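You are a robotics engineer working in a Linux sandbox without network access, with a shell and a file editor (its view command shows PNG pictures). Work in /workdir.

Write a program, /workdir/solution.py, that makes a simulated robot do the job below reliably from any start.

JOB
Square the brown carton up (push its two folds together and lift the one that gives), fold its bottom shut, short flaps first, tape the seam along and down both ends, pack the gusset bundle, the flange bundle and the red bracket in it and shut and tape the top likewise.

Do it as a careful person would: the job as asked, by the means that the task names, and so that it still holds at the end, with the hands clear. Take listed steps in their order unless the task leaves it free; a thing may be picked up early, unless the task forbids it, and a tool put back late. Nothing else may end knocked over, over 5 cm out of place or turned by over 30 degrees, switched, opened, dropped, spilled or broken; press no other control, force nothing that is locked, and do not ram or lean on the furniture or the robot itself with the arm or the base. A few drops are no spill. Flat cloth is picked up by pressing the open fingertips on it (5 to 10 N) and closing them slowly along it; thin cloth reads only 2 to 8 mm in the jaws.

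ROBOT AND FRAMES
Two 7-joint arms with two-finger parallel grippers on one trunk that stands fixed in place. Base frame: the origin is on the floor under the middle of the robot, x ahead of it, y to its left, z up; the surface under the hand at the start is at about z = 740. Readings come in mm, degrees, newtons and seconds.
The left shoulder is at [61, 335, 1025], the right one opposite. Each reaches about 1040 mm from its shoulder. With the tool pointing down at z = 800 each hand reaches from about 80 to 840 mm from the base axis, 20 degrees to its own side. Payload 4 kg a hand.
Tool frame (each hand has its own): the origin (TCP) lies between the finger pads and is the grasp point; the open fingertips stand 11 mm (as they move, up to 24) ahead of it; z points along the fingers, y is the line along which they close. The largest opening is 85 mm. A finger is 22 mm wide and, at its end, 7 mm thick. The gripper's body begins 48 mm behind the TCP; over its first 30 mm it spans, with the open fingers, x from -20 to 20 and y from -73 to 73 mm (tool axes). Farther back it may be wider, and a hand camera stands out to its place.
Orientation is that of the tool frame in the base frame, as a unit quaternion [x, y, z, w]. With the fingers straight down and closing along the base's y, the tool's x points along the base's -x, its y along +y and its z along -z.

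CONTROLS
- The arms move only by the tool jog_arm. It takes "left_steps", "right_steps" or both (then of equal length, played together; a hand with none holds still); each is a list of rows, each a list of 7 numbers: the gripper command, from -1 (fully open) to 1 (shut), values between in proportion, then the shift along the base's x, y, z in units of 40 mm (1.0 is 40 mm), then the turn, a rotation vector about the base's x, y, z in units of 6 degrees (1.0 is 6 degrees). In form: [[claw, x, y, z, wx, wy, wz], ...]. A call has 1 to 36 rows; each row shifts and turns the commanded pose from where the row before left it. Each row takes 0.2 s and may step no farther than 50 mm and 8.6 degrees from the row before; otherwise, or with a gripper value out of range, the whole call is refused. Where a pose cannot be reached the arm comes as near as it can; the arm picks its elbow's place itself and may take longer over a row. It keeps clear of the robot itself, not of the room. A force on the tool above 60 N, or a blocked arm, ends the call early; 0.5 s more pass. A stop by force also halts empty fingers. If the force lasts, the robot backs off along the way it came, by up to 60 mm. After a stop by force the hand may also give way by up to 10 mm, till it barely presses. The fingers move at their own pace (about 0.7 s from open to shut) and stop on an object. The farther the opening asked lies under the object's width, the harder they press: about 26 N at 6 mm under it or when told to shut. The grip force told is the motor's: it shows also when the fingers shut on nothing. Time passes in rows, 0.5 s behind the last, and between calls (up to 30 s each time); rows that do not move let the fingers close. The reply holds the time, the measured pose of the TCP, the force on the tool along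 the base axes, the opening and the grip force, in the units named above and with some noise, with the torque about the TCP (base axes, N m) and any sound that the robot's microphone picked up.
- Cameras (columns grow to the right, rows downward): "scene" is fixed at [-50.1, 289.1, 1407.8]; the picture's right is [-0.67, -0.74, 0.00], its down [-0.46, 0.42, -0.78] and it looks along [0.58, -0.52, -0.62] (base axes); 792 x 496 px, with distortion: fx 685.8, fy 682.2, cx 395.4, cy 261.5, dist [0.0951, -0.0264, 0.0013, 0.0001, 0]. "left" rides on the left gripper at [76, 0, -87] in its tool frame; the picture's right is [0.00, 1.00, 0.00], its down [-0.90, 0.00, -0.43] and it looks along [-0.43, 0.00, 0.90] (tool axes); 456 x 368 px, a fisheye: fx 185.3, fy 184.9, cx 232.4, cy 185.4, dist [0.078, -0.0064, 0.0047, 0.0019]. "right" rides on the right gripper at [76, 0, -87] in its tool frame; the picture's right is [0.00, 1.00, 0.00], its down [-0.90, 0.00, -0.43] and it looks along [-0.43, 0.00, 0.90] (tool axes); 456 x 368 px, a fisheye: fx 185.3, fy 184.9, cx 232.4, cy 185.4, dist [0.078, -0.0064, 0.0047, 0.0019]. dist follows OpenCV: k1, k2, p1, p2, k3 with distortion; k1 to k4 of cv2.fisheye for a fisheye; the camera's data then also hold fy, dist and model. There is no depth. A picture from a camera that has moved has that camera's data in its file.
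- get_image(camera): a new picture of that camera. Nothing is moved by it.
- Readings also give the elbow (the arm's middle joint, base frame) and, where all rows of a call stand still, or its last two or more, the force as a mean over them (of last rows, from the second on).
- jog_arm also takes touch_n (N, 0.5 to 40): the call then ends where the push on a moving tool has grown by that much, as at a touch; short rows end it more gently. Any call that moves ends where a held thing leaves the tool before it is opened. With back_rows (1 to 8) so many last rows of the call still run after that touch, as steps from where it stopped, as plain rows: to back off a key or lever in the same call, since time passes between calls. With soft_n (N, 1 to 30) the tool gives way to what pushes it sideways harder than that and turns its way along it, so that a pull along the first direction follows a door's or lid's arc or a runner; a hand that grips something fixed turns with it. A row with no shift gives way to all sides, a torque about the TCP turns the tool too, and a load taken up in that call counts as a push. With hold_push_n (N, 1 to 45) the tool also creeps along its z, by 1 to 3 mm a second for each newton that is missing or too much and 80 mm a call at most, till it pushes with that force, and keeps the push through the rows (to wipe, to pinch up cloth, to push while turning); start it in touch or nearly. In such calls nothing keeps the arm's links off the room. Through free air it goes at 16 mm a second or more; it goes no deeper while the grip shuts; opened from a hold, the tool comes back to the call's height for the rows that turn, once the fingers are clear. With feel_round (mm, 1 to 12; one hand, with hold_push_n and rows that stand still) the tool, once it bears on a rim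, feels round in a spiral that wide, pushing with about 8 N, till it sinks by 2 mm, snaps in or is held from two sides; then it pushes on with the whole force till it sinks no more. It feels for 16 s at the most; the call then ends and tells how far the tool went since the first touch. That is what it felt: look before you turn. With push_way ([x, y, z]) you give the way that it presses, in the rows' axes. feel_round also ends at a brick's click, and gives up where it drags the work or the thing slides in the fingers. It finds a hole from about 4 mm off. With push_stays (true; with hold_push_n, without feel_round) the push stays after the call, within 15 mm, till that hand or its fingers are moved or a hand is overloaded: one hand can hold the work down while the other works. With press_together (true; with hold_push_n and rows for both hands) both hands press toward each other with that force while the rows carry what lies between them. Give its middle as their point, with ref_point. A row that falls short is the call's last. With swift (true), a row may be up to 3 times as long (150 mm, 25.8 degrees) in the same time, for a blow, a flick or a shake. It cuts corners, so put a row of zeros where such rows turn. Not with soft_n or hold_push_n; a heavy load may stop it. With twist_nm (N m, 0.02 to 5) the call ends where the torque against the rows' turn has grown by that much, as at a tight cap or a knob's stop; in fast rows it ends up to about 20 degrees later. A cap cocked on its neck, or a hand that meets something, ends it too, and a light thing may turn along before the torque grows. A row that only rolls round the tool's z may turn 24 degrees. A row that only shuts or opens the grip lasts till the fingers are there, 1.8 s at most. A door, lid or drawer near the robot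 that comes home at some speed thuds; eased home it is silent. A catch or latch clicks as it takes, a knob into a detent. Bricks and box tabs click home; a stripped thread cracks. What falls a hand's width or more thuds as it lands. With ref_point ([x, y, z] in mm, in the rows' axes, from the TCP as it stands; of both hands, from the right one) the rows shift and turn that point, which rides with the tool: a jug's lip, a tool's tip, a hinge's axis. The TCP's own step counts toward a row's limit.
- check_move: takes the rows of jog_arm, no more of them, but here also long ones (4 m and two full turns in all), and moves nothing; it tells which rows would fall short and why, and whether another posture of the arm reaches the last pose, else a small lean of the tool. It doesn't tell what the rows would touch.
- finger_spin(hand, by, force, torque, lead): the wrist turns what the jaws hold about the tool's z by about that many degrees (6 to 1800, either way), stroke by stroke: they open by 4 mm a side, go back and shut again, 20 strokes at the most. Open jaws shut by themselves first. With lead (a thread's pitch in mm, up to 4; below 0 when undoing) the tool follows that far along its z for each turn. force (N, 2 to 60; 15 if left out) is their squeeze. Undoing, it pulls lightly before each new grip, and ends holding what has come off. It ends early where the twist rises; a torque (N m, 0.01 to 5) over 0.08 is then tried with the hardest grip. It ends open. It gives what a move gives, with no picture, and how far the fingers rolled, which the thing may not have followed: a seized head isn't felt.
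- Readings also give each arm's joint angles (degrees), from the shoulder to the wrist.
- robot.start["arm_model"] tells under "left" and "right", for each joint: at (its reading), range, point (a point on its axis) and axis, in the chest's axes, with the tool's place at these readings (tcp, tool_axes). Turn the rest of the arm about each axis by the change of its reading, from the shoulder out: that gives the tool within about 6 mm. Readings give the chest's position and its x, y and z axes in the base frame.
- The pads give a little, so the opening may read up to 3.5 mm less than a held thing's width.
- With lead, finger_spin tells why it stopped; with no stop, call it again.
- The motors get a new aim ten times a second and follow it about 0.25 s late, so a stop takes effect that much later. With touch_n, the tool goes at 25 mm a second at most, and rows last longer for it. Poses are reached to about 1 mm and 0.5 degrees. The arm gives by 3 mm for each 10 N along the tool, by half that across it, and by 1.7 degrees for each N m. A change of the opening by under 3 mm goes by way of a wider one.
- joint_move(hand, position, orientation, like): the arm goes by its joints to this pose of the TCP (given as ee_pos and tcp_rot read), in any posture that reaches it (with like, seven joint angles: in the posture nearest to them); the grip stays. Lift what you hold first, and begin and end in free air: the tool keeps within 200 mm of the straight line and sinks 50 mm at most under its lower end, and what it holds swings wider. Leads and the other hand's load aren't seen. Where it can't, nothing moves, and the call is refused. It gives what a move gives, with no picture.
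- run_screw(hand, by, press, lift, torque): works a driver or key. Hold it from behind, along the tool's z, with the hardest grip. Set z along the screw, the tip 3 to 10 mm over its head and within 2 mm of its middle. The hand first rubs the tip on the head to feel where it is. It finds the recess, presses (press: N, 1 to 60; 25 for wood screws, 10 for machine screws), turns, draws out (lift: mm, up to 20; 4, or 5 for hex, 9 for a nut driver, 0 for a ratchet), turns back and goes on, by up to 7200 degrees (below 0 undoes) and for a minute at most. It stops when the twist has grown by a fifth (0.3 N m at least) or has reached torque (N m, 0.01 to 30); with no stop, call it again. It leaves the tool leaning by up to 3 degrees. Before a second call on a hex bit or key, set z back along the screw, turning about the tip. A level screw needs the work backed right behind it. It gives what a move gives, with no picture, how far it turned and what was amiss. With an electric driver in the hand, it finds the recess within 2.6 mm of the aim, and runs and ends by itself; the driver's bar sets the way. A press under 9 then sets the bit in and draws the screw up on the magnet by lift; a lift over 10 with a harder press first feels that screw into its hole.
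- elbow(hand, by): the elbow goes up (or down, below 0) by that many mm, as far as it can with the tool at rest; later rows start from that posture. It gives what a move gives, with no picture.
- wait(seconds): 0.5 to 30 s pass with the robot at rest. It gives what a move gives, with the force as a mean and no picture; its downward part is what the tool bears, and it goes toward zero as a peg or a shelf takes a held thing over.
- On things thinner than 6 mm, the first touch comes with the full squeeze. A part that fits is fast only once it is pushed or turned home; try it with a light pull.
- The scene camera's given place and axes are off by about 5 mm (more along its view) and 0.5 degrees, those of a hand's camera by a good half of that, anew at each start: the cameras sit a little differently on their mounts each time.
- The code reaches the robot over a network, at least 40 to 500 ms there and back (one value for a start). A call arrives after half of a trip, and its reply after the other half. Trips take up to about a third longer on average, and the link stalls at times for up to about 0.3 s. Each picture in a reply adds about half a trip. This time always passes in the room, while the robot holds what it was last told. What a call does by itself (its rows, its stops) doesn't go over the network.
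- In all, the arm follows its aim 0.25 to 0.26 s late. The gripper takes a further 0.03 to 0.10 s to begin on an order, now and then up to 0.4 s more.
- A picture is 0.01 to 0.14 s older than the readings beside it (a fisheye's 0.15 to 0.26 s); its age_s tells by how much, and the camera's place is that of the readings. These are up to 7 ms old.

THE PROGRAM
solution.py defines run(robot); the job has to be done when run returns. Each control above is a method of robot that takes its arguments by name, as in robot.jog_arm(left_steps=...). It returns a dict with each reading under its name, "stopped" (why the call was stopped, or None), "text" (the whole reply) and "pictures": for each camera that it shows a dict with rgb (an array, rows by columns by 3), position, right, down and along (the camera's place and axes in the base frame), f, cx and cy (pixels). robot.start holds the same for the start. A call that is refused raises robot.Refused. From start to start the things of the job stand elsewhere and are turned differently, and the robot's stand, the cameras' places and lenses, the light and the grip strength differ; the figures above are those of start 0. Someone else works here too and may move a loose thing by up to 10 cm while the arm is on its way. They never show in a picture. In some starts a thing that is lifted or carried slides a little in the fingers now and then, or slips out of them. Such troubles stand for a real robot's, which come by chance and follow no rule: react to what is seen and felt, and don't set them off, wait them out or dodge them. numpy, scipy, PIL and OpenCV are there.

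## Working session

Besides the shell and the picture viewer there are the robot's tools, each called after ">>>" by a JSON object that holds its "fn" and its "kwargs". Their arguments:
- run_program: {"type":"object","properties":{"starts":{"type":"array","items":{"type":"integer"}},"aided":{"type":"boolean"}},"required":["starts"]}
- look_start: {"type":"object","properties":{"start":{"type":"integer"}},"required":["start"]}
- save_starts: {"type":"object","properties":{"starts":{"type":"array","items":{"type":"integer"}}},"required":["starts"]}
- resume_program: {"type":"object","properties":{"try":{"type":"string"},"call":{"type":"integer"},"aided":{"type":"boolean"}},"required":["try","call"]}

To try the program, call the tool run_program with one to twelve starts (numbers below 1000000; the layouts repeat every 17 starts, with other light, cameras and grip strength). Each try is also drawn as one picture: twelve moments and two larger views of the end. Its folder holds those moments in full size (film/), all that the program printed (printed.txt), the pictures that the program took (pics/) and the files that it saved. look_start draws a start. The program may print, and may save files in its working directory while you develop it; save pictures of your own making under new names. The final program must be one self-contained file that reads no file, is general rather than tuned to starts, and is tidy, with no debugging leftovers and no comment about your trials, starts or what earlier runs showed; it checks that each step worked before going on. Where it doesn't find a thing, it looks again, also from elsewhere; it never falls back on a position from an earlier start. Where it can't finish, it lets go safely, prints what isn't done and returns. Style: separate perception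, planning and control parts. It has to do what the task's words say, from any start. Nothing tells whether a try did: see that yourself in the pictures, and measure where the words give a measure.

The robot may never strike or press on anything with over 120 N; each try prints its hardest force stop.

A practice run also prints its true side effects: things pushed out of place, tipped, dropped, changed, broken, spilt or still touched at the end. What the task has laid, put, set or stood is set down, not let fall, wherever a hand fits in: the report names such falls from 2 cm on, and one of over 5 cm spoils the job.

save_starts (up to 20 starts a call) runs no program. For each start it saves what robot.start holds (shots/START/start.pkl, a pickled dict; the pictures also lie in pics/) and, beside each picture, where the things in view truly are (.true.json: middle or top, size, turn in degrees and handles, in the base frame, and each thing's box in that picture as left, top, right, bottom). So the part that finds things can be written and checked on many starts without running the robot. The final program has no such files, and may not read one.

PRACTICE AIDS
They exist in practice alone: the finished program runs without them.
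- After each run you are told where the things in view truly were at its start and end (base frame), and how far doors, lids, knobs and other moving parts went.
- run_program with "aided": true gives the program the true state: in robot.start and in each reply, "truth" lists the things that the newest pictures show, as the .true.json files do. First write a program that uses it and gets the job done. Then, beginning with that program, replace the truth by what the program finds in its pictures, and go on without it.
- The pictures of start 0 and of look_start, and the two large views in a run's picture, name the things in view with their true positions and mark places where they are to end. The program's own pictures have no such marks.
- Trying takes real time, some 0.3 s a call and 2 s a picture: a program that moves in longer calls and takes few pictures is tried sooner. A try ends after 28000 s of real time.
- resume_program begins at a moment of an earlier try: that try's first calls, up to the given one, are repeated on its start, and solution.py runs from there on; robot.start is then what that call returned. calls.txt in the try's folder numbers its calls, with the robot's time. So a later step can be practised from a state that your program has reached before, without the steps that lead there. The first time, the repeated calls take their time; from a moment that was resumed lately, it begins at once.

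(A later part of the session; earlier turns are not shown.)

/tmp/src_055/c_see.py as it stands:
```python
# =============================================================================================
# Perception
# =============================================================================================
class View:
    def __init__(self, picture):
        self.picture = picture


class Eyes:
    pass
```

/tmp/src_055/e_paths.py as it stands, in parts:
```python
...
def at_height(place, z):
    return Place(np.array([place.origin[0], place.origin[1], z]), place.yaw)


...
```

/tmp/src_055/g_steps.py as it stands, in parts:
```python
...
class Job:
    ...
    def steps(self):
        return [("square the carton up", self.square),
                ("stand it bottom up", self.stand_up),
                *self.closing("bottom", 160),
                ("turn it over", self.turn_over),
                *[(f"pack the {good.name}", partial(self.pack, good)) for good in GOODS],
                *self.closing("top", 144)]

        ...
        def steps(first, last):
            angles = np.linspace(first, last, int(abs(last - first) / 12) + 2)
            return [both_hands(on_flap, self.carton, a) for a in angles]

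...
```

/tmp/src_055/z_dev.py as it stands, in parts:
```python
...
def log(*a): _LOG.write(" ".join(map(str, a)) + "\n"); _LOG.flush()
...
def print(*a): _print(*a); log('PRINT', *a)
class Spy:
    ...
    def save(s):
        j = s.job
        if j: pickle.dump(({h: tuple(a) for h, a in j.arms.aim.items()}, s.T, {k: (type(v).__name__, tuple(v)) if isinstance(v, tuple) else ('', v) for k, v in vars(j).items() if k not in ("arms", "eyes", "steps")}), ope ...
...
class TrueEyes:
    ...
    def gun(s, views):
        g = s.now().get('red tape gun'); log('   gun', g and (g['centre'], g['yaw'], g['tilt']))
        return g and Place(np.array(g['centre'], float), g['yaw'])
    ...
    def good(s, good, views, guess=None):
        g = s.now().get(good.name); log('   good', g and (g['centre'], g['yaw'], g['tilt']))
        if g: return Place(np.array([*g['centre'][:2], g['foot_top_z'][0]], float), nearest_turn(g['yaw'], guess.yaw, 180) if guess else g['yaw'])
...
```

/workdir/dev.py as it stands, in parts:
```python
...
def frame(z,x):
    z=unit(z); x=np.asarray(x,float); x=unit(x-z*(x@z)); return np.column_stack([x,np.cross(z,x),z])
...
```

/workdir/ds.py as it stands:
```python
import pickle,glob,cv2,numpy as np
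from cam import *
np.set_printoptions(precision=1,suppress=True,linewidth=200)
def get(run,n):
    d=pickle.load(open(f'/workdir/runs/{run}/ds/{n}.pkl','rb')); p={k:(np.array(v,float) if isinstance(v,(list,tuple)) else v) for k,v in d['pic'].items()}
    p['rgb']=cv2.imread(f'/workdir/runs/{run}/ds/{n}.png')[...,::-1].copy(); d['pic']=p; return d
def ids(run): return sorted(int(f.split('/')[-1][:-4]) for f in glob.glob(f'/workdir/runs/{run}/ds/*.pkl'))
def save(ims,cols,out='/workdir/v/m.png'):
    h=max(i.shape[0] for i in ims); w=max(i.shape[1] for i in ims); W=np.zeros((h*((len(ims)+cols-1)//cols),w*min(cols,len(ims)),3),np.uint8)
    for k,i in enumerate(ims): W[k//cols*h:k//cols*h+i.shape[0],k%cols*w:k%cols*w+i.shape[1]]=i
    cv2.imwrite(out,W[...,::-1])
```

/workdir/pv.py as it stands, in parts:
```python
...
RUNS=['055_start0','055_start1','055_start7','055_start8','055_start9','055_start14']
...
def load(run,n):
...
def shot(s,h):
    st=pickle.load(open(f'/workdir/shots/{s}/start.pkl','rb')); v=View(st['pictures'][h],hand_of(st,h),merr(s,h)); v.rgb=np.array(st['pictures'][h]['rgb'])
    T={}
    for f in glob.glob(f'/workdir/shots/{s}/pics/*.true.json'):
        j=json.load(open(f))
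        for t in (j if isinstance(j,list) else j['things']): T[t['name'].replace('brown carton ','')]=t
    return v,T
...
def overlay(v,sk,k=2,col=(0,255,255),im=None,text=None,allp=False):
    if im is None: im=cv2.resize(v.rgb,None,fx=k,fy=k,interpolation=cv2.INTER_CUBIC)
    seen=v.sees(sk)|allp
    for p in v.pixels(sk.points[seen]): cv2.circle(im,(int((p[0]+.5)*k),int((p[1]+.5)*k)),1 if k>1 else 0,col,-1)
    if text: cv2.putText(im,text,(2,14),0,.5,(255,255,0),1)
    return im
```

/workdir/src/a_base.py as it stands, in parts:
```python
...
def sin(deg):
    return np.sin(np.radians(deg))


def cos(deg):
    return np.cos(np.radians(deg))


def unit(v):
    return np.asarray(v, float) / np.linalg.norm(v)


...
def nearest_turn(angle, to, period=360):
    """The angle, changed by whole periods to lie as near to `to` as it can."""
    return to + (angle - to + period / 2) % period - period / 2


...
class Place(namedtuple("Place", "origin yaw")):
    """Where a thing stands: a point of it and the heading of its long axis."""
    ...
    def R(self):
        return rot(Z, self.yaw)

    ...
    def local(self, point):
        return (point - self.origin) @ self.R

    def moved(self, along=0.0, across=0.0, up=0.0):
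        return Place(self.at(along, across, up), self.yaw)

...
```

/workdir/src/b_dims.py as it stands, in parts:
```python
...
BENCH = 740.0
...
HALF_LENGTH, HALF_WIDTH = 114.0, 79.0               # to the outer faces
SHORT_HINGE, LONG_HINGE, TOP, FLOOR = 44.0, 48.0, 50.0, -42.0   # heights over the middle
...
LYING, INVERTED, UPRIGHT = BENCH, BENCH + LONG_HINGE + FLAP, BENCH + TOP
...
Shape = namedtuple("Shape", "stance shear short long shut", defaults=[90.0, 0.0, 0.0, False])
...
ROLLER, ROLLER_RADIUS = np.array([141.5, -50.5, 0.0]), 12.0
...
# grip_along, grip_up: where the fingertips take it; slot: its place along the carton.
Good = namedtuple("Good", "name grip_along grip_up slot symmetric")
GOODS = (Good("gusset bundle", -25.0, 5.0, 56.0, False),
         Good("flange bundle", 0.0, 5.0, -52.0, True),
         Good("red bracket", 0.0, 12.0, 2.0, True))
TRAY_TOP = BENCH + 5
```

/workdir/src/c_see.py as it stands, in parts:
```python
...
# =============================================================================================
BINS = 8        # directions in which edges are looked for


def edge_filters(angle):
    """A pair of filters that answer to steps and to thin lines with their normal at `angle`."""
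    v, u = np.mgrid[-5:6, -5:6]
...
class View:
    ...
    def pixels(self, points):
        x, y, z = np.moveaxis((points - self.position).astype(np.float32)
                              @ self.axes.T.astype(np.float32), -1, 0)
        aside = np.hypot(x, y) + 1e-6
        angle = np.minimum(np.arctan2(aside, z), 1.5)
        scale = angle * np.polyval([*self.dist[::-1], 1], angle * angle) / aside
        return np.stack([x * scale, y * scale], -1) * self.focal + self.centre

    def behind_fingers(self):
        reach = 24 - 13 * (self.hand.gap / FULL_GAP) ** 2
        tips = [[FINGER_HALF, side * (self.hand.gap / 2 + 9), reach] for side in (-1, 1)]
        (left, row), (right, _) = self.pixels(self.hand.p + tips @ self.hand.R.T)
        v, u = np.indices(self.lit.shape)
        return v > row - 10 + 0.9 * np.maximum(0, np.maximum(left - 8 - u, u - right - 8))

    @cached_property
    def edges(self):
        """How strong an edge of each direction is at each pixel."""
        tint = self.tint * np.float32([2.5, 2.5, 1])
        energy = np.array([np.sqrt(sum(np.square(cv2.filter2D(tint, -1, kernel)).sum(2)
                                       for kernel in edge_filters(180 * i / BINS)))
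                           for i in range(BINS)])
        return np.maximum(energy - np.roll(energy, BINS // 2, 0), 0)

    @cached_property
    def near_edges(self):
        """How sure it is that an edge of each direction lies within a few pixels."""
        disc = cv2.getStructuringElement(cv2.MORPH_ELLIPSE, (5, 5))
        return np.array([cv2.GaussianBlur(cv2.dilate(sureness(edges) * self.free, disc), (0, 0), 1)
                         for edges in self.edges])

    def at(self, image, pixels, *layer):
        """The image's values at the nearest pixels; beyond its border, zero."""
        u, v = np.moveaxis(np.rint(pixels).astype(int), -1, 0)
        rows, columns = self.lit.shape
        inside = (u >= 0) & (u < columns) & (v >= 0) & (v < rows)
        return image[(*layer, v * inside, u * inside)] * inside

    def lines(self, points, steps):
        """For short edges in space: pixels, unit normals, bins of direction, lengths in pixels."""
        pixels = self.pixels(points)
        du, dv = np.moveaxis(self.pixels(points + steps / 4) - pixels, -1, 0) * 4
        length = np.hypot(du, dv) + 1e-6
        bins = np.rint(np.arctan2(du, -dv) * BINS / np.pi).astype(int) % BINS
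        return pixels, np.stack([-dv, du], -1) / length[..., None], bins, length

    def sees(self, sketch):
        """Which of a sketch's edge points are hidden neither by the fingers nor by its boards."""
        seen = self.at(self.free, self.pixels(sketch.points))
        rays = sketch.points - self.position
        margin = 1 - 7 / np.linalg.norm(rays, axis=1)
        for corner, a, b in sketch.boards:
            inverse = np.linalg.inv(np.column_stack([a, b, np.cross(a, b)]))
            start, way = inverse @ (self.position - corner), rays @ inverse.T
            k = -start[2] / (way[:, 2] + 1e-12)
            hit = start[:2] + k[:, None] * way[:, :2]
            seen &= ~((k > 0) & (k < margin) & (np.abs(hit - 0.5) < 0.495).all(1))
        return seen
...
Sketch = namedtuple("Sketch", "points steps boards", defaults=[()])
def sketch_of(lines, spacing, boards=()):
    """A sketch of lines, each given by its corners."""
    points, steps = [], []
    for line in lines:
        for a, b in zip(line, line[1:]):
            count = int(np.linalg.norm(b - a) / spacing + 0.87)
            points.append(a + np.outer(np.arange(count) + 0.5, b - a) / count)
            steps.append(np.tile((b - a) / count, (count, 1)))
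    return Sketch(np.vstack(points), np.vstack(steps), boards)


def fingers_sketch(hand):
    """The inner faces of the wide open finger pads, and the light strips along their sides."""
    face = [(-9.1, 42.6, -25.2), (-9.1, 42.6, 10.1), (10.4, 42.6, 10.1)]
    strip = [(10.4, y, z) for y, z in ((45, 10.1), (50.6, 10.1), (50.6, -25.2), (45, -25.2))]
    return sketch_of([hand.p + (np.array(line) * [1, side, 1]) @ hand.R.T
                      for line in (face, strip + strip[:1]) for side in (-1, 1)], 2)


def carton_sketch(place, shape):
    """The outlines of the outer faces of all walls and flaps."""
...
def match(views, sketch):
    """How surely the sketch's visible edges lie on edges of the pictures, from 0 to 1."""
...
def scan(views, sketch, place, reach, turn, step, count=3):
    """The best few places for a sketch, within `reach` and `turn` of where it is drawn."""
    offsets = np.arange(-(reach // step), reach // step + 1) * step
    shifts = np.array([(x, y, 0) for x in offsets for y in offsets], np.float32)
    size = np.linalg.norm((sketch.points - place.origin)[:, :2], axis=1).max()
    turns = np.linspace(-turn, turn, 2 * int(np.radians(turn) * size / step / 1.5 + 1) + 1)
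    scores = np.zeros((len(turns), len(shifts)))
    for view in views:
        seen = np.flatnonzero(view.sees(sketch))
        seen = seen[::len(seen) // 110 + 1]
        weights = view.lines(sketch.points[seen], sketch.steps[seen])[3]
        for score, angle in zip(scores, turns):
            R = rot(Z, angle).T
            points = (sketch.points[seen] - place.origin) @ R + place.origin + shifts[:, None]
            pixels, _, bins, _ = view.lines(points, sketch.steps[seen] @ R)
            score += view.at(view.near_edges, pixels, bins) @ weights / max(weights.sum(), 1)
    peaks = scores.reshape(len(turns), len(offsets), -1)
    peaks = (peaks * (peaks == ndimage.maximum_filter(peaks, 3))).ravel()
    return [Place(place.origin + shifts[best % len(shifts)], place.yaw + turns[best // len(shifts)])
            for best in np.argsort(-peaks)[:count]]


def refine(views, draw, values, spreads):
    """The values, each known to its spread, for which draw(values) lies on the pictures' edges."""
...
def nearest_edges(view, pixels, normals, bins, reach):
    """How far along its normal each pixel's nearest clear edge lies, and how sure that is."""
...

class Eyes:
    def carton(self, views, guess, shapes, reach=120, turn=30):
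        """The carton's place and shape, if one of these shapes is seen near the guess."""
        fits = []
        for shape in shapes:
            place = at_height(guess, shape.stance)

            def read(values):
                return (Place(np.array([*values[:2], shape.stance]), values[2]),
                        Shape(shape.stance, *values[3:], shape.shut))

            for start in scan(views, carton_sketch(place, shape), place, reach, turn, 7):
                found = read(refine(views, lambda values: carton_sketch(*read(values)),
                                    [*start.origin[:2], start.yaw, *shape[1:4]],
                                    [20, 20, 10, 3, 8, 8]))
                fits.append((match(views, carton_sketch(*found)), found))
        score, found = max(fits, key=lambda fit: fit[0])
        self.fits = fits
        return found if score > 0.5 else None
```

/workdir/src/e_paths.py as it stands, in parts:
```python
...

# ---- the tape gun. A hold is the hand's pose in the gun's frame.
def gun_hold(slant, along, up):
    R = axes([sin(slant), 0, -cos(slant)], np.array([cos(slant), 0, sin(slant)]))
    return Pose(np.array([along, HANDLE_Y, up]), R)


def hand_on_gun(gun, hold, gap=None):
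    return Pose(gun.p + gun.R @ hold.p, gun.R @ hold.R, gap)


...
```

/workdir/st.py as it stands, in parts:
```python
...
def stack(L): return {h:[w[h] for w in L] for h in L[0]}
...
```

View /workdir/v/m.png

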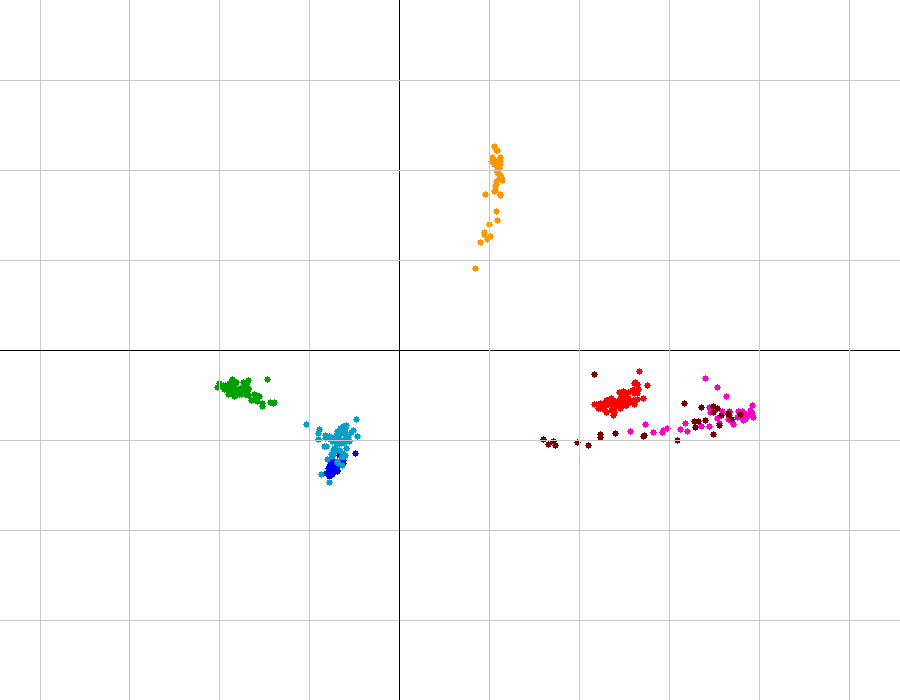

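```bash
cd /workdir; cat > /tmp/p8.py <<'E'
exec(open('/workdir/pv.py').read())
def circle(x,y,z,r,n):
    return np.array([[x+r*cos(a),y+r*sin(a),z] for a in np.linspace(0,360,n+1)])
def sk(place,g):
    hx,hy,hz,hr,rr,kz,kr,x0,x1,y0,y1,tz,ox,oy,oz,orr=g
    L=[circle(hx,hy,hz,hr,36),circle(hx,hy,hz,rr,48),circle(hx,hy,kz,kr,16),circle(ox,oy,oz,orr,16)]
    c=np.array([[x0,y0,tz],[x1,y0,tz],[x1,y1,tz],[x0,y1,tz],[x0,y0,tz]])
    L+=[np.linspace(a,b,n) for a,b,n in zip(c,c[1:],(20,5,20,5))]
    L=[place.origin+l@place.R.T for l in L]
    return Sketch(np.vstack([(l[1:]+l[:-1])/2 for l in L]),np.vstack([np.diff(l,axis=0) for l in L]))
V=[]
for run in RUNS:
    for n in ids(run):
        d=get(run,n); t=d['truth'].get('red tape gun')
        if t and t['tilt']==0 and t['centre'][2]<772 and np.linalg.norm(d['pic']['position']-t['centre'])<330 and 'hold' not in d['tag']:
            v=load(run,n); v.edges; del v.tint; V.append((v,Place(np.array(t['centre'],float),t['yaw'])))
print(len(V))
g=np.array([35.5,9,25,37.5,53.5,29,14,-153,-22,-28.5,-6.5,14,141.5,-50.5,27,12.])
for reach in (6,5,4,3,3,2,2):
    rows,ms=[np.eye(len(g))*.3],[np.zeros(len(g))]
    for v,P in V:
        s=sk(P,g); seen=v.sees(s); px,nn,bins,L=v.lines(s.points[seen],s.steps[seen]); miss,sure=nearest_edges(v,px,nn,bins,reach)
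        w=np.sqrt(sure*L/10/(1+(2*miss/reach)**2))
        rows.append(np.transpose([10*((v.pixels(sk(P,g+.1*k).points[seen])-px)*nn).sum(1) for k in np.eye(len(g))])*w[:,None]); ms.append(miss*w)
    g=g+np.linalg.lstsq(np.vstack(rows),np.hstack(ms),rcond=None)[0]
print(g)
ims=[]
for v,P in V[::4][:8]:
    s=sk(P,g); im=overlay(v,s,2); c=(v.pixels(s.points).mean(0)*2).astype(int); im=np.pad(im,((250,250),(250,250),(0,0))); ims.append(im[c[1]+20:c[1]+520,c[0]+25:c[0]+475])
save(ims,4)
E
time python3 /tmp/p8.py
```

```text
25
[  37.3    9.8   24.1   37.    54.1   27.8   13.4 -154.   -21.2  -28.3   -6.7    9.4  142.4  -49.9   25.9   11.7]
real	0m9.594s
user	0m9.905s
sys	0m0.365s
```

View /workdir/v/m.png

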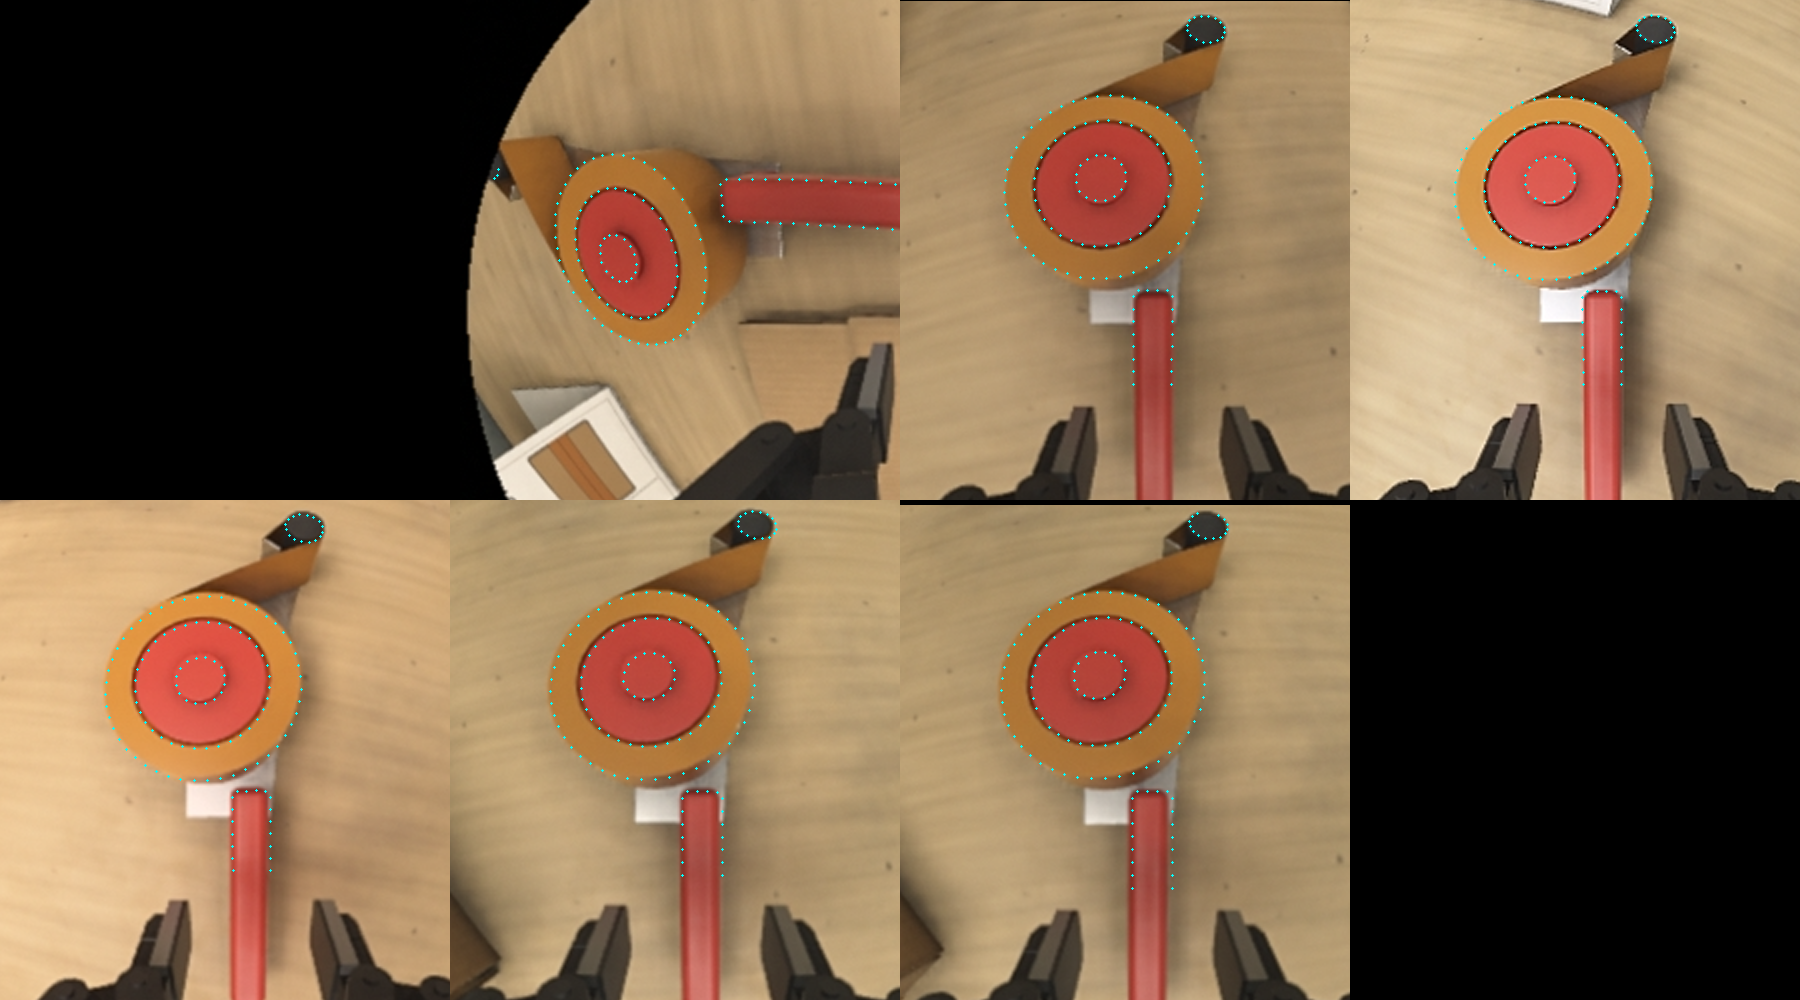

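```bash
cd /workdir; python3 - <<'E'
def sub(f, a, b):
    s=open(f).read(); assert a in s,(f,a); open(f,'w').write(s.replace(a,b,1))
f='/workdir/src/c_see.py'
sub(f,'''    def at(self, image, pixels, *layer):''','''    @cached_property
    def hue(self):
        """How much redder than green, and greener than blue, each pixel is than the bench."""
        a, b, light = cv2.GaussianBlur(self.tint, (0, 0), 0.8).transpose(2, 0, 1)
        wood = self.free & (a > 0.02) & (b > 0.12) & (a + b < 0.75) & (light > np.log(100))
        return a - np.median(a[wood]), b - np.median(b[wood])

    def coloured(self, colour):
        a, b = self.hue
        return self.free & {
            "red": (a > 0.22) & (a - b > 0.36),
            "grey": (b < -0.13) & (b - a < 0.05) & (a < 0.04) & (self.tint[..., 2] > np.log(58)),
            "green": (a < -0.2) & (b - a > 0.08),
            "wood": (np.abs(a) < 0.2) & (b > -0.1)}[colour]

    def blobs(self, colour, height, step=2.0):
        """The patches of a colour, taken to lie on a level plane."""
        offsets = np.arange(-440, 440, step)
        plane = np.stack(np.broadcast_arrays(self.position[0] + offsets,
                                             self.position[1] + offsets[:, None], height), -1)
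        pixels = self.pixels(plane)
        patches = cv2.morphologyEx(self.at(self.coloured(colour), pixels).astype(np.uint8),
                                   cv2.MORPH_OPEN, np.ones((2, 2)))
        grounds = [self.at(self.coloured(ground), pixels) for ground in ("green", "wood")]
        for outline in cv2.findContours(patches, cv2.RETR_LIST, cv2.CHAIN_APPROX_NONE)[0]:
            area = -cv2.contourArea(outline, True) * step ** 2
            if 300 < area < 12000:
                middle, (length, width), yaw = cv2.minAreaRect(outline)
                around = np.zeros_like(patches)
                cv2.ellipse(around, (middle, (length + 16, width + 16), yaw), 1, 4)
                tray, bench = (ground[around > 0].mean() for ground in grounds)
                yield Blob(Place(plane[0, 0] + [middle[0] * step, middle[1] * step, 0],
                                 yaw + 90 * (width > length)), area, tray, bench)

    def at(self, image, pixels, *layer):''')
sub(f,'''BINS = 8        # directions in which edges are looked for
''','''BINS = 8        # directions in which edges are looked for

# tray, bench: the shares of these in what surrounds a patch of colour.
Blob = namedtuple("Blob", "place area tray bench")
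''')
sub(f,"count = int(np.linalg.norm(b - a) / spacing + 0.87)","count = max(1, int(np.linalg.norm(b - a) / spacing + 0.87))")
sub(f,'''def fingers_sketch(hand):''','''def posed(sketch, p, R):
    return Sketch(p + sketch.points @ R.T, sketch.steps @ R.T)


def polygon(z, *corners):
    return np.array([(x, y, z) for x, y in corners + corners[:1]], float)


def circle(z, x, y, radius):
    angles = np.linspace(0, 360, int(radius / 2) + 9)[1:]
    return polygon(z, *zip(x + radius * cos(angles), y + radius * sin(angles)))


GUN_SKETCH = sketch_of([circle(24, 37.3, 9.8, 37.2), circle(24, 37.3, 9.8, 54.3),
                        circle(26, 142.4, -50, 12),
                        polygon(9.5, (-154, -28.3), (-21, -28.3), (-21, -6.7), (-154, -6.7))], 6)

# Each good as it may lie on its broad side; the gusset bundle looks different when upside down.
GOOD_SKETCHES = {
    "gusset bundle": [
        sketch_of([polygon(18, (-40, -25), (40, -25), (40, -13), (-12, 25), (-40, 25)) * mirror,
                   circle(18, 2.5, -6.5, 6) * mirror, polygon(18, (-24, -25), (-24, 25))[:2]], 4)
        for mirror in ([1, 1, 1], [1, -1, 1])],
    "flange bundle": [
        sketch_of([polygon(24, *[(side * x, side * y) for side in (1, -1) for x, y in (
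            (10, -22), (37, -9), (42, -4), (42, 4), (37, 9), (10, 22), (0, 24))]),
                   circle(24, 0, 0, 16), circle(24, 32.5, 0, 4.5), circle(24, -32.5, 0, 4.5)], 4)],
    "red bracket": [
        sketch_of([np.array([(-40, y, 6), (-14, y, 36), (14, y, 36), (40, y, 6)]) for y in (-23, 23)]
                  + [np.array([(x, -24, 4), (x, 24, 4)]) for x in (-40, 40)]
                  + [circle(4, x, 0, 4.3) for x in (-24, 24)], 4)]}


def fingers_sketch(hand):''')
sub(f,"seen = np.flatnonzero(view.sees(sketch))","seen = np.flatnonzero(view.sees(sketch) | (not sketch.boards))")
s=open(f).read(); i=s.index('class Eyes:')
s=s[:i]+'''def fit_lying(view, sketch, seed, reach):
    """(match, Place) of a rigid thing that lies, turned any way, within `reach` of a point."""
    def place(values):
        return Place(np.array([*values[:2], seed[2]]), values[2])

    def draw(values):
        return posed(sketch, place(values).origin, place(values).R)

    starts = scan([view], draw([*seed[:2], 0]), Place(seed, 0), reach, 180, reach / 6, 4)
    fits = [refine([view], draw, [*start.origin[:2], start.yaw], [20] * 3) for start in starts]
    return best_of((match([view], draw(values)), place(values)) for values in fits)


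def best_of(fits):
    return max(fits, key=lambda fit: fit[0], default=(0, None))


# =============================================================================================
# Perception: finding the things
# =============================================================================================
def find_carton(views, guess, shapes, reach=125, turn=30):
    """The carton's place and shape, if it is seen in about one of these shapes near the guess."""
    fits = []
    for shape in shapes:
        def read(values):
            return (Place(np.array([*values[:2], shape.stance]), values[2]),
                    Shape(shape.stance, *values[3:], shape.shut))

        place = at_height(guess, shape.stance)
        spreads = [20, 20, 10, 3, 8, 8] if shape.stance != LYING else [20, 20, 10, 3, 0.1, 0.1]
        for start in scan(views, carton_sketch(place, shape), place, reach, turn, 7):
            found = read(refine(views, lambda values: carton_sketch(*read(values)),
                                [*start.origin[:2], start.yaw, *shape[1:4]], spreads))
            fits.append((match(views, carton_sketch(*found)), found))
    score, found = best_of(fits)
    DEBUG[:] = fits
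    return found if score > 0.62 else None


def find_gun(view):
    """The tape gun as it lies on the bench, found from its red hub."""
    hubs = [blob.place.origin for blob in view.blobs("red", BENCH + 53) if blob.area > 2800]
    fits = [fit_lying(view, GUN_SKETCH, hub - 24 * Z, 45) for hub in hubs]
    score, place = best_of(fits)
    DEBUG[:] = fits
    return place if score > 0.7 else None


def find_hold(view):
    """How the hand that took the picture holds the gun."""
    def draw(values):
        hold = gun_hold(*values)
        R = view.hand.R @ hold.R.T
        return posed(GUN_SKETCH, view.hand.p - R @ hold.p, R)

    fits = [refine([view], draw, [slant, along, 2], [10] * 3)
            for slant in range(22, 60, 5) for along in (-66, -56, -46)]
    fits = [(match([view], draw(values)), values) for values in fits]
    score, values = best_of(fits)
    DEBUG[:] = fits
    return gun_hold(*values) if score > 0.6 else None


def find_good(good, view, carton):
    """Where a good lies outside the carton."""
    fits, others = [], [other for other in GOODS if other.colour == good.colour and other != good]
    for blob in view.blobs(good.colour, TRAY_TOP + 18):
        if blob.area < 900 or blob.tray + blob.bench < 0.6 or within(carton, blob.place.origin):
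            continue
        seed = at_height(blob.place, TRAY_TOP if blob.tray > blob.bench else BENCH)
        own, *rivals = [best_of(fit_lying(view, sketch, seed.origin, 24)
                                for sketch in GOOD_SKETCHES[each.name]) for each in [good, *others]]
        rival = best_of(rivals)[0]
        DEBUG.append((good.name, blob, own, rival))
        if own[0] > max(0.75, rival):
            fits.append(own)
        elif rival < 0.75:
            # It has toppled, and is taken across the middle of its patch of colour.
            fits.append((0.1 * (blob.tray + blob.bench), seed.moved(-good.grip_along)))
    return best_of(fits)[1]


def within(carton, point):
    return bool(np.all(np.abs(carton.local(point)[:2]) < [HALF_LENGTH, HALF_WIDTH]))


def area_packed(colour, view, carton):
    """How much of a colour is seen inside the open carton."""
    return sum(blob.area for blob in view.blobs(colour, carton.origin[2] + FLOOR + 18)
               if within(carton, blob.place.origin))


def tape_contrasts(views, carton, shape):
    """How much the seam's line differs in hue from the card beside it, at points along it."""
    stations = ([((along, 0, TOP), Z) for along in np.linspace(-100, 100, 11)]
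                + [((end * HALF_LENGTH, 0, TOP - down), end * carton.along)
                   for end in (-1, 1) for down in (12, 24, 36)])
    across = np.outer([-10, -7, 7, 10, -50, -42, 42, 50], carton.across)
    contrasts = np.zeros(len(stations))
    for view, (i, (point, normal)) in product(views, enumerate(stations)):
        pixels = view.pixels(carton.at(*point) + across)
        facing = unit(view.position - carton.at(*point)) @ normal
        if facing > 0.25 and view.at(view.free, pixels).all():
            a, b = (np.diff(view.at(hue, pixels).reshape(2, -1).mean(1))[0] for hue in view.hue)
            contrasts[i] = max(contrasts[i], -a + abs(b) / 3)
    return contrasts


DEBUG = []


'''
open(f,'w').write(s)
f='/workdir/src/b_dims.py'
sub(f,'''Good = namedtuple("Good", "name grip_along grip_up slot symmetric")
GOODS = (Good("gusset bundle", -25.0, 5.0, 56.0, False),
         Good("flange bundle", 0.0, 5.0, -52.0, True),
         Good("red bracket", 0.0, 12.0, 2.0, True))''','''Good = namedtuple("Good", "name colour grip_along grip_up slot symmetric")
GOODS = (Good("gusset bundle", "grey", -25.0, 5.0, 56.0, False),
         Good("flange bundle", "grey", 0.0, 5.0, -52.0, True),
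         Good("red bracket", "red", 0.0, 12.0, 2.0, True))''')
# gun_hold belongs with the gun's dimensions
s=open('/workdir/src/e_paths.py').read(); i=s.index('def gun_hold('); j=s.index('def hand_on_gun(')
g=s[i:j]; s=s[:i]+s[j:]; s=s.replace("# ---- the tape gun. A hold is the hand's pose in the gun's frame.","# ---- the tape gun"); open('/workdir/src/e_paths.py','w').write(s)
g=g.replace('up):\n','up):\n    """A hold: the hand\'s pose in the gun\'s frame, its fingers either side of the handle."""\n',1)
open(f,'a').write(g)
E
cat > /tmp/p9.py <<'E'
exec(open('/workdir/pv.py').read())
def true_hold(g, hand):
    o = hand.R.T @ (np.array(g['centre']) - hand.p); h = hand.R.T @ (np.array(g['handles'][0]) - hand.p); d = o - h
    b = np.degrees(np.arctan2(d[2], d[0])); p = -gun_hold(b, 0, 0).R @ o
    return b, p
sc=lambda: sorted([round(float(f[0]),2) for f in DEBUG])[::-1][:4]
for run in RUNS:
  for n in ids(run):
    tag=get(run,n)['tag']
    if 'see_hold' in tag:
        v=load(run,n); t=time.time(); h=find_hold(v); g=v.T.get('red tape gun'); vals=best_of(DEBUG)[1]
        if g:
            b,p=true_hold(g,v.hand); H=gun_hold(*vals); T=gun_hold(b,p[0],p[2]); er=T.R@(H.R.T@(ROLLER-H.p))+T.p-ROLLER
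            print(run,n,'hold',vals,'true',np.array([b,p[0],p[2]]),'roller err',er,sc()[:1],round(time.time()-t,1))
    elif 'take_gun' in tag:
        v=load(run,n); t=time.time(); P=find_gun(v); g=v.T.get('red tape gun')
        print(run,n,'gun',P and g and (P.origin-g['centre'],round(float(nearest_turn(P.yaw-g['yaw'],0)),1)),g and g['tilt'],sc(),round(time.time()-t,1))
E
time python3 /tmp/p9.py
```

```text
055_start0 78 gun (array([0.1, 3.1, 0. ]), -0.1) 0 [0.98, 0.79] 0.8
055_start0 81 gun (array([-0.4,  1.5,  0. ]), -0.0) 0 [0.99] 0.5
055_start0 97 gun (array([1.1, 1.3, 0. ]), -0.1) 0 [0.99] 0.5
055_start0 100 gun (array([-1. ,  1.2,  0. ]), -0.2) 0 [0.99] 0.4
055_start0 107 hold [ 43.6 -54.1  -1.5] true [ 43.1 -53.5  -1.4] roller err [ 0.6  0.  -1.6] [0.99] 0.3
055_start0 114 hold [ 43.4 -54.5  -1.1] true [ 43.2 -53.3  -2.1] roller err [ 1.1 -0.  -1.9] [0.96] 0.3
055_start0 157 hold [ 41.4 -56.4   1.4] true [ 42.2 -54.   -1.2] roller err [ 2.4 -0.  -0. ] [0.96] 0.4
055_start0 341 gun (array([0.9, 1.3, 0. ]), -0.1) 0 [0.99] 0.5
055_start0 344 gun (array([-1. ,  1.1,  0. ]), -0.4) 0 [0.99] 0.5
055_start0 351 hold [ 43.8 -54.9  -0.5] true [ 43.5 -53.6  -0.6] roller err [ 1.3 -0.  -1. ] [0.99] 0.3
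055_start0 359 hold [ 43.8 -54.9  -0.6] true [ 43.6 -54.1  -1.3] roller err [ 0.8  0.  -1.6] [0.97] 0.3
055_start0 396 hold [ 41.3 -57.7   2.1] true [ 42.3 -55.3  -0.8] roller err [ 2.4 -0.   0.6] [0.97] 0.3
055_start1 76 gun (array([-0.4, -0.2,  0. ]), 0.4) 0 [0.98] 0.4
055_start1 80 gun (array([-0.8,  0.2,  0. ]), 0.1) 0 [1.0] 0.4
055_start1 87 hold [ 48.4 -57.2   3. ] true [ 48.6 -57.2   1.6] roller err [ 0.   0.  -0.4] [0.95] 0.3
055_start1 94 hold [ 48.4 -57.2   2.6] true [ 48.7 -56.7   1.5] roller err [ 0.5  0.  -0.2] [0.96] 0.3
055_start1 138 hold [ 14.  -69.8  17. ] true [ 17.6 -75.3  10.1] roller err [-4.8 -0.   6.3] [0.79] 0.2
055_start1 278 gun (array([ 0. , -0.2,  0. ]), 0.1) 0 [0.98] 0.4
055_start1 282 gun (array([-0.4,  0.2,  0. ]), -0.1) 0 [1.0] 0.4
055_start1 298 gun (array([-0.1, -0.8,  0. ]), 0.1) 0 [0.99] 0.4
055_start1 301 gun (array([-0.8, -0.1,  0. ]), -0.0) 0 [1.0] 0.4
055_start1 308 hold [ 44.8 -55.4  -0.1] true [ 45.6 -56.   -0.9] roller err [-0.6  0.   1.9] [0.96] 0.3
055_start1 315 hold [ 44.7 -55.6   0. ] true [ 45.1 -55.5  -1.1] roller err [0.1 0.  0.4] [0.97] 0.3
055_start1 348 gun None 0 [] 0.0
055_start1 352 gun (array([-0.5,  0. ,  0. ]), -0.6) 0 [0.99] 0.5
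055_start1 359 hold [ 45.4 -56.2   1.7] true [ 46.7 -55.2   0.3] roller err [1.  0.  3.3] [0.98] 0.3
055_start1 367 hold [ 45.7 -55.9   0.9] true [ 46.3 -56.3  -0.2] roller err [-0.4  0.   0.9] [0.96] 0.3
055_start1 406 hold [ 46.1 -56.5   1.3] true [ 46.8 -56.3   0.1] roller err [0.2 0.  1.1] [0.96] 0.3
055_start7 75 gun (array([-1.5, -2.1,  0. ]), -0.1) 0 [1.0] 0.4
055_start7 78 gun (array([-0.2, -0.5,  0. ]), -0.4) 0 [1.0] 0.4
055_start7 85 hold [ 51.4 -58.4   4.7] true [ 50.6 -57.3   4.1] roller err [ 1.  -0.  -3.2] [0.97] 0.2
055_start7 92 hold [ 50.8 -58.8   5.8] true [ 50.5 -56.5   4.3] roller err [ 2.3 -0.  -2.2] [0.97] 0.4
055_start7 124 gun None None [] 0.0
055_start7 126 gun None None [] 0.0
055_start7 128 gun None None [] 0.0
055_start7 130 gun None None [] 0.0
055_start7 132 gun None None [] 0.0
055_start7 134 gun None None [] 0.0
055_start7 136 gun None None [] 0.0
055_start7 138 gun None None [] 0.0
055_start7 140 gun None None [] 0.0
055_start7 142 gun None None [] 0.0
055_start8 99 gun (array([2.9, 0.7, 0. ]), -0.6) 0 [0.98] 0.4
055_start8 102 gun (array([1.7, 1.5, 0. ]), -0.5) 0 [1.0] 0.5
055_start8 110 hold [ 45.3 -53.3  -0.4] true [ 45.2 -52.4   0.8] roller err [0.9 0.  0.7] [0.98] 0.2
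055_start8 117 hold [ 45.4 -53.3  -0.5] true [ 45.4 -52.9   0.6] roller err [0.5 0.  1.4] [0.98] 0.3
055_start8 160 hold [ 38.9 -74.2   9.5] true [ 39.6 -72.6   9. ] roller err [ 1.8 -0.   2.4] [0.97] 0.3
055_start8 304 gun (array([3.7, 0.9, 0. ]), -0.4) 0 [0.97] 0.4
055_start8 307 gun (array([2.2, 1.4, 0. ]), -0.6) 0 [1.0] 0.4
055_start8 314 hold [ 43.9 -54.6  -1.3] true [ 44.3 -53.2  -0. ] roller err [1.4 0.  2.6] [0.99] 0.3
055_start8 321 hold [ 44.  -54.7  -1.4] true [ 43.9 -53.7  -0.2] roller err [1.  0.  0.9] [0.96] 0.3
055_start8 361 gun None 90 [] 0.0
055_start8 371 gun None 90 [] 0.0
055_start14 79 gun (array([1.9, 1.5, 0. ]), 0.2) 0 [0.99] 0.5
055_start14 83 gun (array([1.7, 1.3, 0. ]), 0.1) 0 [1.0] 0.4
055_start14 91 hold [ 47.3 -57.4   1.2] true [ 47.4 -56.1   2.1] roller err [1.3 0.  1. ] [0.95] 0.3
055_start14 99 hold [ 47.4 -57.3   0.9] true [ 47.  -56.7   1.8] roller err [ 0.6  0.  -0.7] [0.97] 0.3
055_start14 144 hold [ 45.8 -58.8   2.7] true [ 46.3 -56.    1.6] roller err [ 2.9 -0.   0.8] [0.95] 0.4
055_start14 290 gun (array([1.3, 2.6, 0. ]), -0.4) 0 [0.99] 0.5
055_start14 294 gun (array([1.1, 1.8, 0. ]), -0.6) 0 [1.0] 0.5
055_start14 301 hold [ 48.8 -55.1   2.4] true [ 48.6 -53.8   3.5] roller err [ 1.3 -0.   0.5] [0.96] 0.4
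055_start14 309 hold [ 48.8 -55.2   2.2] true [ 48.5 -53.9   3.3] roller err [ 1.3 -0.  -0.2] [0.97] 0.4
055_start14 343 hold [ 47.7 -55.2   2.7] true [ 47.3 -53.5   3. ] roller err [ 1.6  0.  -1.2] [0.97] 0.4
real	0m22.794s
user	0m22.251s
sys	0m0.519s
```

```bash
cd /workdir; cat > /tmp/p10.py <<'E'
exec(open('/workdir/pv.py').read())
far=Place(np.array([440.,-195,790]),-90)
def test(v,T,label):
    out=[]
    for g in GOODS:
        t=T.get(g.name)
        if not t or t['centre'][1]<-60: 
            DEBUG.clear(); P=find_good(g,v,far)
            if P: out.append(f'{g.name[:3]} FALSE {P.origin}')
            continue
        DEBUG.clear(); t0=time.time(); P=find_good(g,v,far)
        px=v.pixels(np.array(t['centre'])); vis=v.at(ndimage.binary_erosion(v.free,iterations=18),px) and np.abs(np.array(t['centre'])-v.position)[:2].max()<400
        if P is None: out.append(f"{g.name[:3]} {'MISS' if vis else '-'}"); continue
        e=P.origin-[*t['centre'][:2],745]; a=nearest_turn(P.yaw-t['yaw'],0,180 if g.symmetric else 360)
        b=min(DEBUG,key=lambda d:np.linalg.norm(d[1].place.origin[:2]-t['centre'][:2]))
        out.append(f"{g.name[:3]} {'BAD ' if (np.linalg.norm(e)>6 or abs(a)>5) else ''}{np.linalg.norm(e):.1f} {a:.0f} m{b[2][0]:.2f}/{b[3]:.2f}{'' if vis else ' edge'}")
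    print(label,' | '.join(out),flush=True)
for run in RUNS:
  for n in ids(run):
    if 'take_good' in get(run,n)['tag']: v=load(run,n); test(v,v.T,f'{run} {n}')
for s in range(37): v,T=shot(s,'left'); test(v,T,f'shot {s}')
E
time python3 /tmp/p10.py
```

```text
055_start0 244 gus 1.6 -1 m0.97/0.77 | fla 2.0 -1 m1.00/0.82 | red 2.3 -0 m0.95/0.00
055_start0 247 gus 2.0 -1 m1.00/0.64 | fla 2.0 -1 m0.99/0.76 | red 3.3 -2 m0.95/0.00
055_start0 263 fla 2.0 -1 m1.00/0.82 | red 2.1 -0 m0.95/0.00
055_start0 266 fla 1.3 -1 m1.00/0.72 | red 1.7 -1 m0.95/0.00
055_start0 282 red 1.6 -1 m0.96/0.00
055_start0 285 red 1.0 -1 m1.00/0.00
055_start1 182 gus 4.6 -1 m0.93/0.75 | fla 3.1 -1 m0.99/0.76 | red 3.2 -0 m0.99/0.00
055_start1 186 gus 1.5 -1 m0.99/0.69 | fla 1.2 -0 m0.99/0.77 | red 1.8 -3 m0.94/0.00
055_start1 202 fla 3.0 -0 m0.98/0.76 | red 3.4 -1 m0.99/0.00
055_start1 205 fla 1.1 -1 m1.00/0.69 | red 1.9 0 m0.92/0.00
055_start1 221 red 3.2 -1 m0.99/0.00
055_start1 224 red 1.2 -1 m1.00/0.00
055_start8 206 gus 2.2 0 m0.96/0.80 | fla 2.6 1 m0.99/0.80 | red 3.6 -1 m0.98/0.00
055_start8 210 gus 0.8 1 m0.99/0.60 | fla 1.2 0 m0.99/0.76 | red 3.1 -1 m0.95/0.00
055_start8 228 fla 2.7 0 m0.99/0.79 | red 3.7 -0 m0.98/0.00
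055_start8 231 fla 2.1 0 m1.00/0.73 | red 1.5 -0 m0.96/0.00
055_start8 247 red 3.4 -0 m0.97/0.00
055_start8 250 red 1.5 0 m1.00/0.00
055_start14 189 gus 5.5 1 m0.96/0.81 | fla 5.0 -0 m1.00/0.80 | red 4.4 -1 m0.98/0.00
055_start14 193 gus 2.9 -1 m1.00/0.63 | fla 2.4 -0 m0.98/0.76 | red 2.9 -3 m0.95/0.00
055_start14 209 gus FALSE [742.8 123.1 740. ] | fla 5.2 -0 m1.00/0.83 | red 4.5 -0 m0.99/0.00
055_start14 212 fla 2.4 -0 m1.00/0.72 | red 4.3 -1 m0.93/0.00
055_start14 228 red 4.5 -1 m0.99/0.00
055_start14 232 red 3.3 -0 m1.00/0.00
shot 0 gus 4.3 0 m0.97/0.78 | fla 3.9 -0 m0.99/0.80 | red BAD 17.0 7 m0.72/0.00 edge
shot 1 gus 3.0 -0 m0.96/0.69 | fla 3.6 -1 m0.99/0.78 | red BAD 20.5 -0 m0.75/0.00 edge
shot 2 gus - | fla 1.9 0 m0.99/0.75 | red 2.0 -1 m1.00/0.00
shot 3 gus BAD 7.2 4 m0.93/0.69 edge | fla 2.1 0 m0.99/0.80 | red 1.9 0 m0.99/0.00
shot 4 gus 2.8 1 m0.96/0.73 | fla 2.3 -0 m1.00/0.83 | red 2.7 0 m0.96/0.00
shot 5 gus BAD 8.4 -3 m0.94/0.82 edge | fla 3.3 1 m0.99/0.80 | red 2.5 0 m1.00/0.00
shot 6 gus 5.4 0 m0.95/0.77 | fla 2.5 -0 m0.99/0.83 | red 0.9 0 m0.99/0.00
shot 7 gus BAD 6.2 1 m0.95/0.77 | fla - | red -
shot 8 gus 2.0 2 m0.95/0.76 | fla 2.1 1 m0.99/0.75 | red 1.6 1 m0.98/0.00
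shot 9 gus 2.7 0 m0.95/0.78 | fla 3.9 0 m0.99/0.79 | red 4.8 0 m0.99/0.00
shot 10 gus - | fla 3.5 -0 m0.99/0.87 edge | red 3.2 -0 m0.98/0.00
shot 11 gus 4.6 1 m0.96/0.78 | fla 3.1 1 m0.98/0.79 | red 4.2 1 m0.97/0.00 edge
shot 12 gus BAD 6.8 -35 m0.90/0.80 edge | fla 2.4 -0 m0.98/0.83 | red 2.2 -0 m1.00/0.00
shot 13 gus 2.1 0 m0.96/0.78 | fla 1.5 1 m0.99/0.75 | red 3.5 1 m0.96/0.00
shot 14 gus 1.1 -0 m0.98/0.67 | fla 1.7 -1 m1.00/0.79 | red 2.4 0 m0.97/0.00
shot 15 gus 1.1 -0 m0.96/0.77 | fla 1.9 -0 m0.99/0.83 | red 4.8 0 m0.91/0.00 edge
shot 16 gus - | fla 2.2 -0 m0.99/0.83 edge | red 2.6 1 m1.00/0.00
shot 17 gus 1.4 -0 m0.98/0.77 | fla 1.6 -0 m0.99/0.81 | red -
shot 18 gus 1.2 1 m0.97/0.70 | fla 1.6 0 m0.99/0.75 | red -
shot 19 gus - | fla 2.4 1 m0.98/0.78 | red 2.1 -0 m0.99/0.00
shot 20 gus 1.7 -0 m0.97/0.77 edge | fla 0.4 0 m0.99/0.81 | red 2.5 1 m0.98/0.00
shot 21 gus 1.7 1 m0.96/0.75 | fla 0.9 0 m0.99/0.79 | red 1.7 -1 m0.94/0.00
shot 22 gus 4.3 -1 m0.96/0.79 edge | fla 1.6 0 m0.99/0.77 | red 2.1 -0 m0.99/0.00
shot 23 gus BAD 6.7 1 m0.94/0.81 | fla 2.8 1 m0.99/0.84 | red 1.8 1 m0.99/0.00
shot 24 gus 2.4 1 m0.98/0.76 | fla 2.4 0 m0.99/0.83 | red -
shot 25 gus BAD 6.8 1 m0.95/0.85 | fla 4.7 0 m0.98/0.82 | red 4.8 -1 m0.98/0.00
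shot 26 gus 2.5 0 m0.97/0.73 | fla 1.3 0 m1.00/0.78 | red 1.7 -1 m0.98/0.00
shot 27 gus - | fla 2.8 0 m0.99/0.82 | red 3.2 -0 m1.00/0.00
shot 28 gus 4.0 1 m0.97/0.75 | fla 3.4 1 m0.99/0.77 | red 4.6 0 m1.00/0.00
shot 29 gus - | fla 1.6 0 m0.99/0.79 | red 1.1 0 m1.00/0.00
shot 30 gus 3.0 1 m0.97/0.75 | fla 2.2 1 m1.00/0.77 | red 1.9 0 m0.98/0.00
shot 31 gus 0.8 0 m0.96/0.70 | fla 1.9 0 m1.00/0.71 | red 2.1 0 m0.93/0.00
shot 32 gus 2.3 0 m0.96/0.71 | fla 2.5 -0 m1.00/0.84 | red 2.6 1 m0.97/0.00
shot 33 gus - | fla BAD 14.2 -20 m0.77/0.77 edge | red 3.8 -0 m0.94/0.00
shot 34 gus 2.8 -1 m0.98/0.80 | fla 2.6 -1 m0.98/0.82 edge | red -
shot 35 gus - | fla 3.2 -1 m1.00/0.77 | red 3.7 -1 m1.00/0.00
shot 36 gus - | fla 3.5 0 m0.98/0.79 | red 2.8 -0 m1.00/0.00
real	1m47.158s
user	1m46.728s
sys	0m0.587s
```

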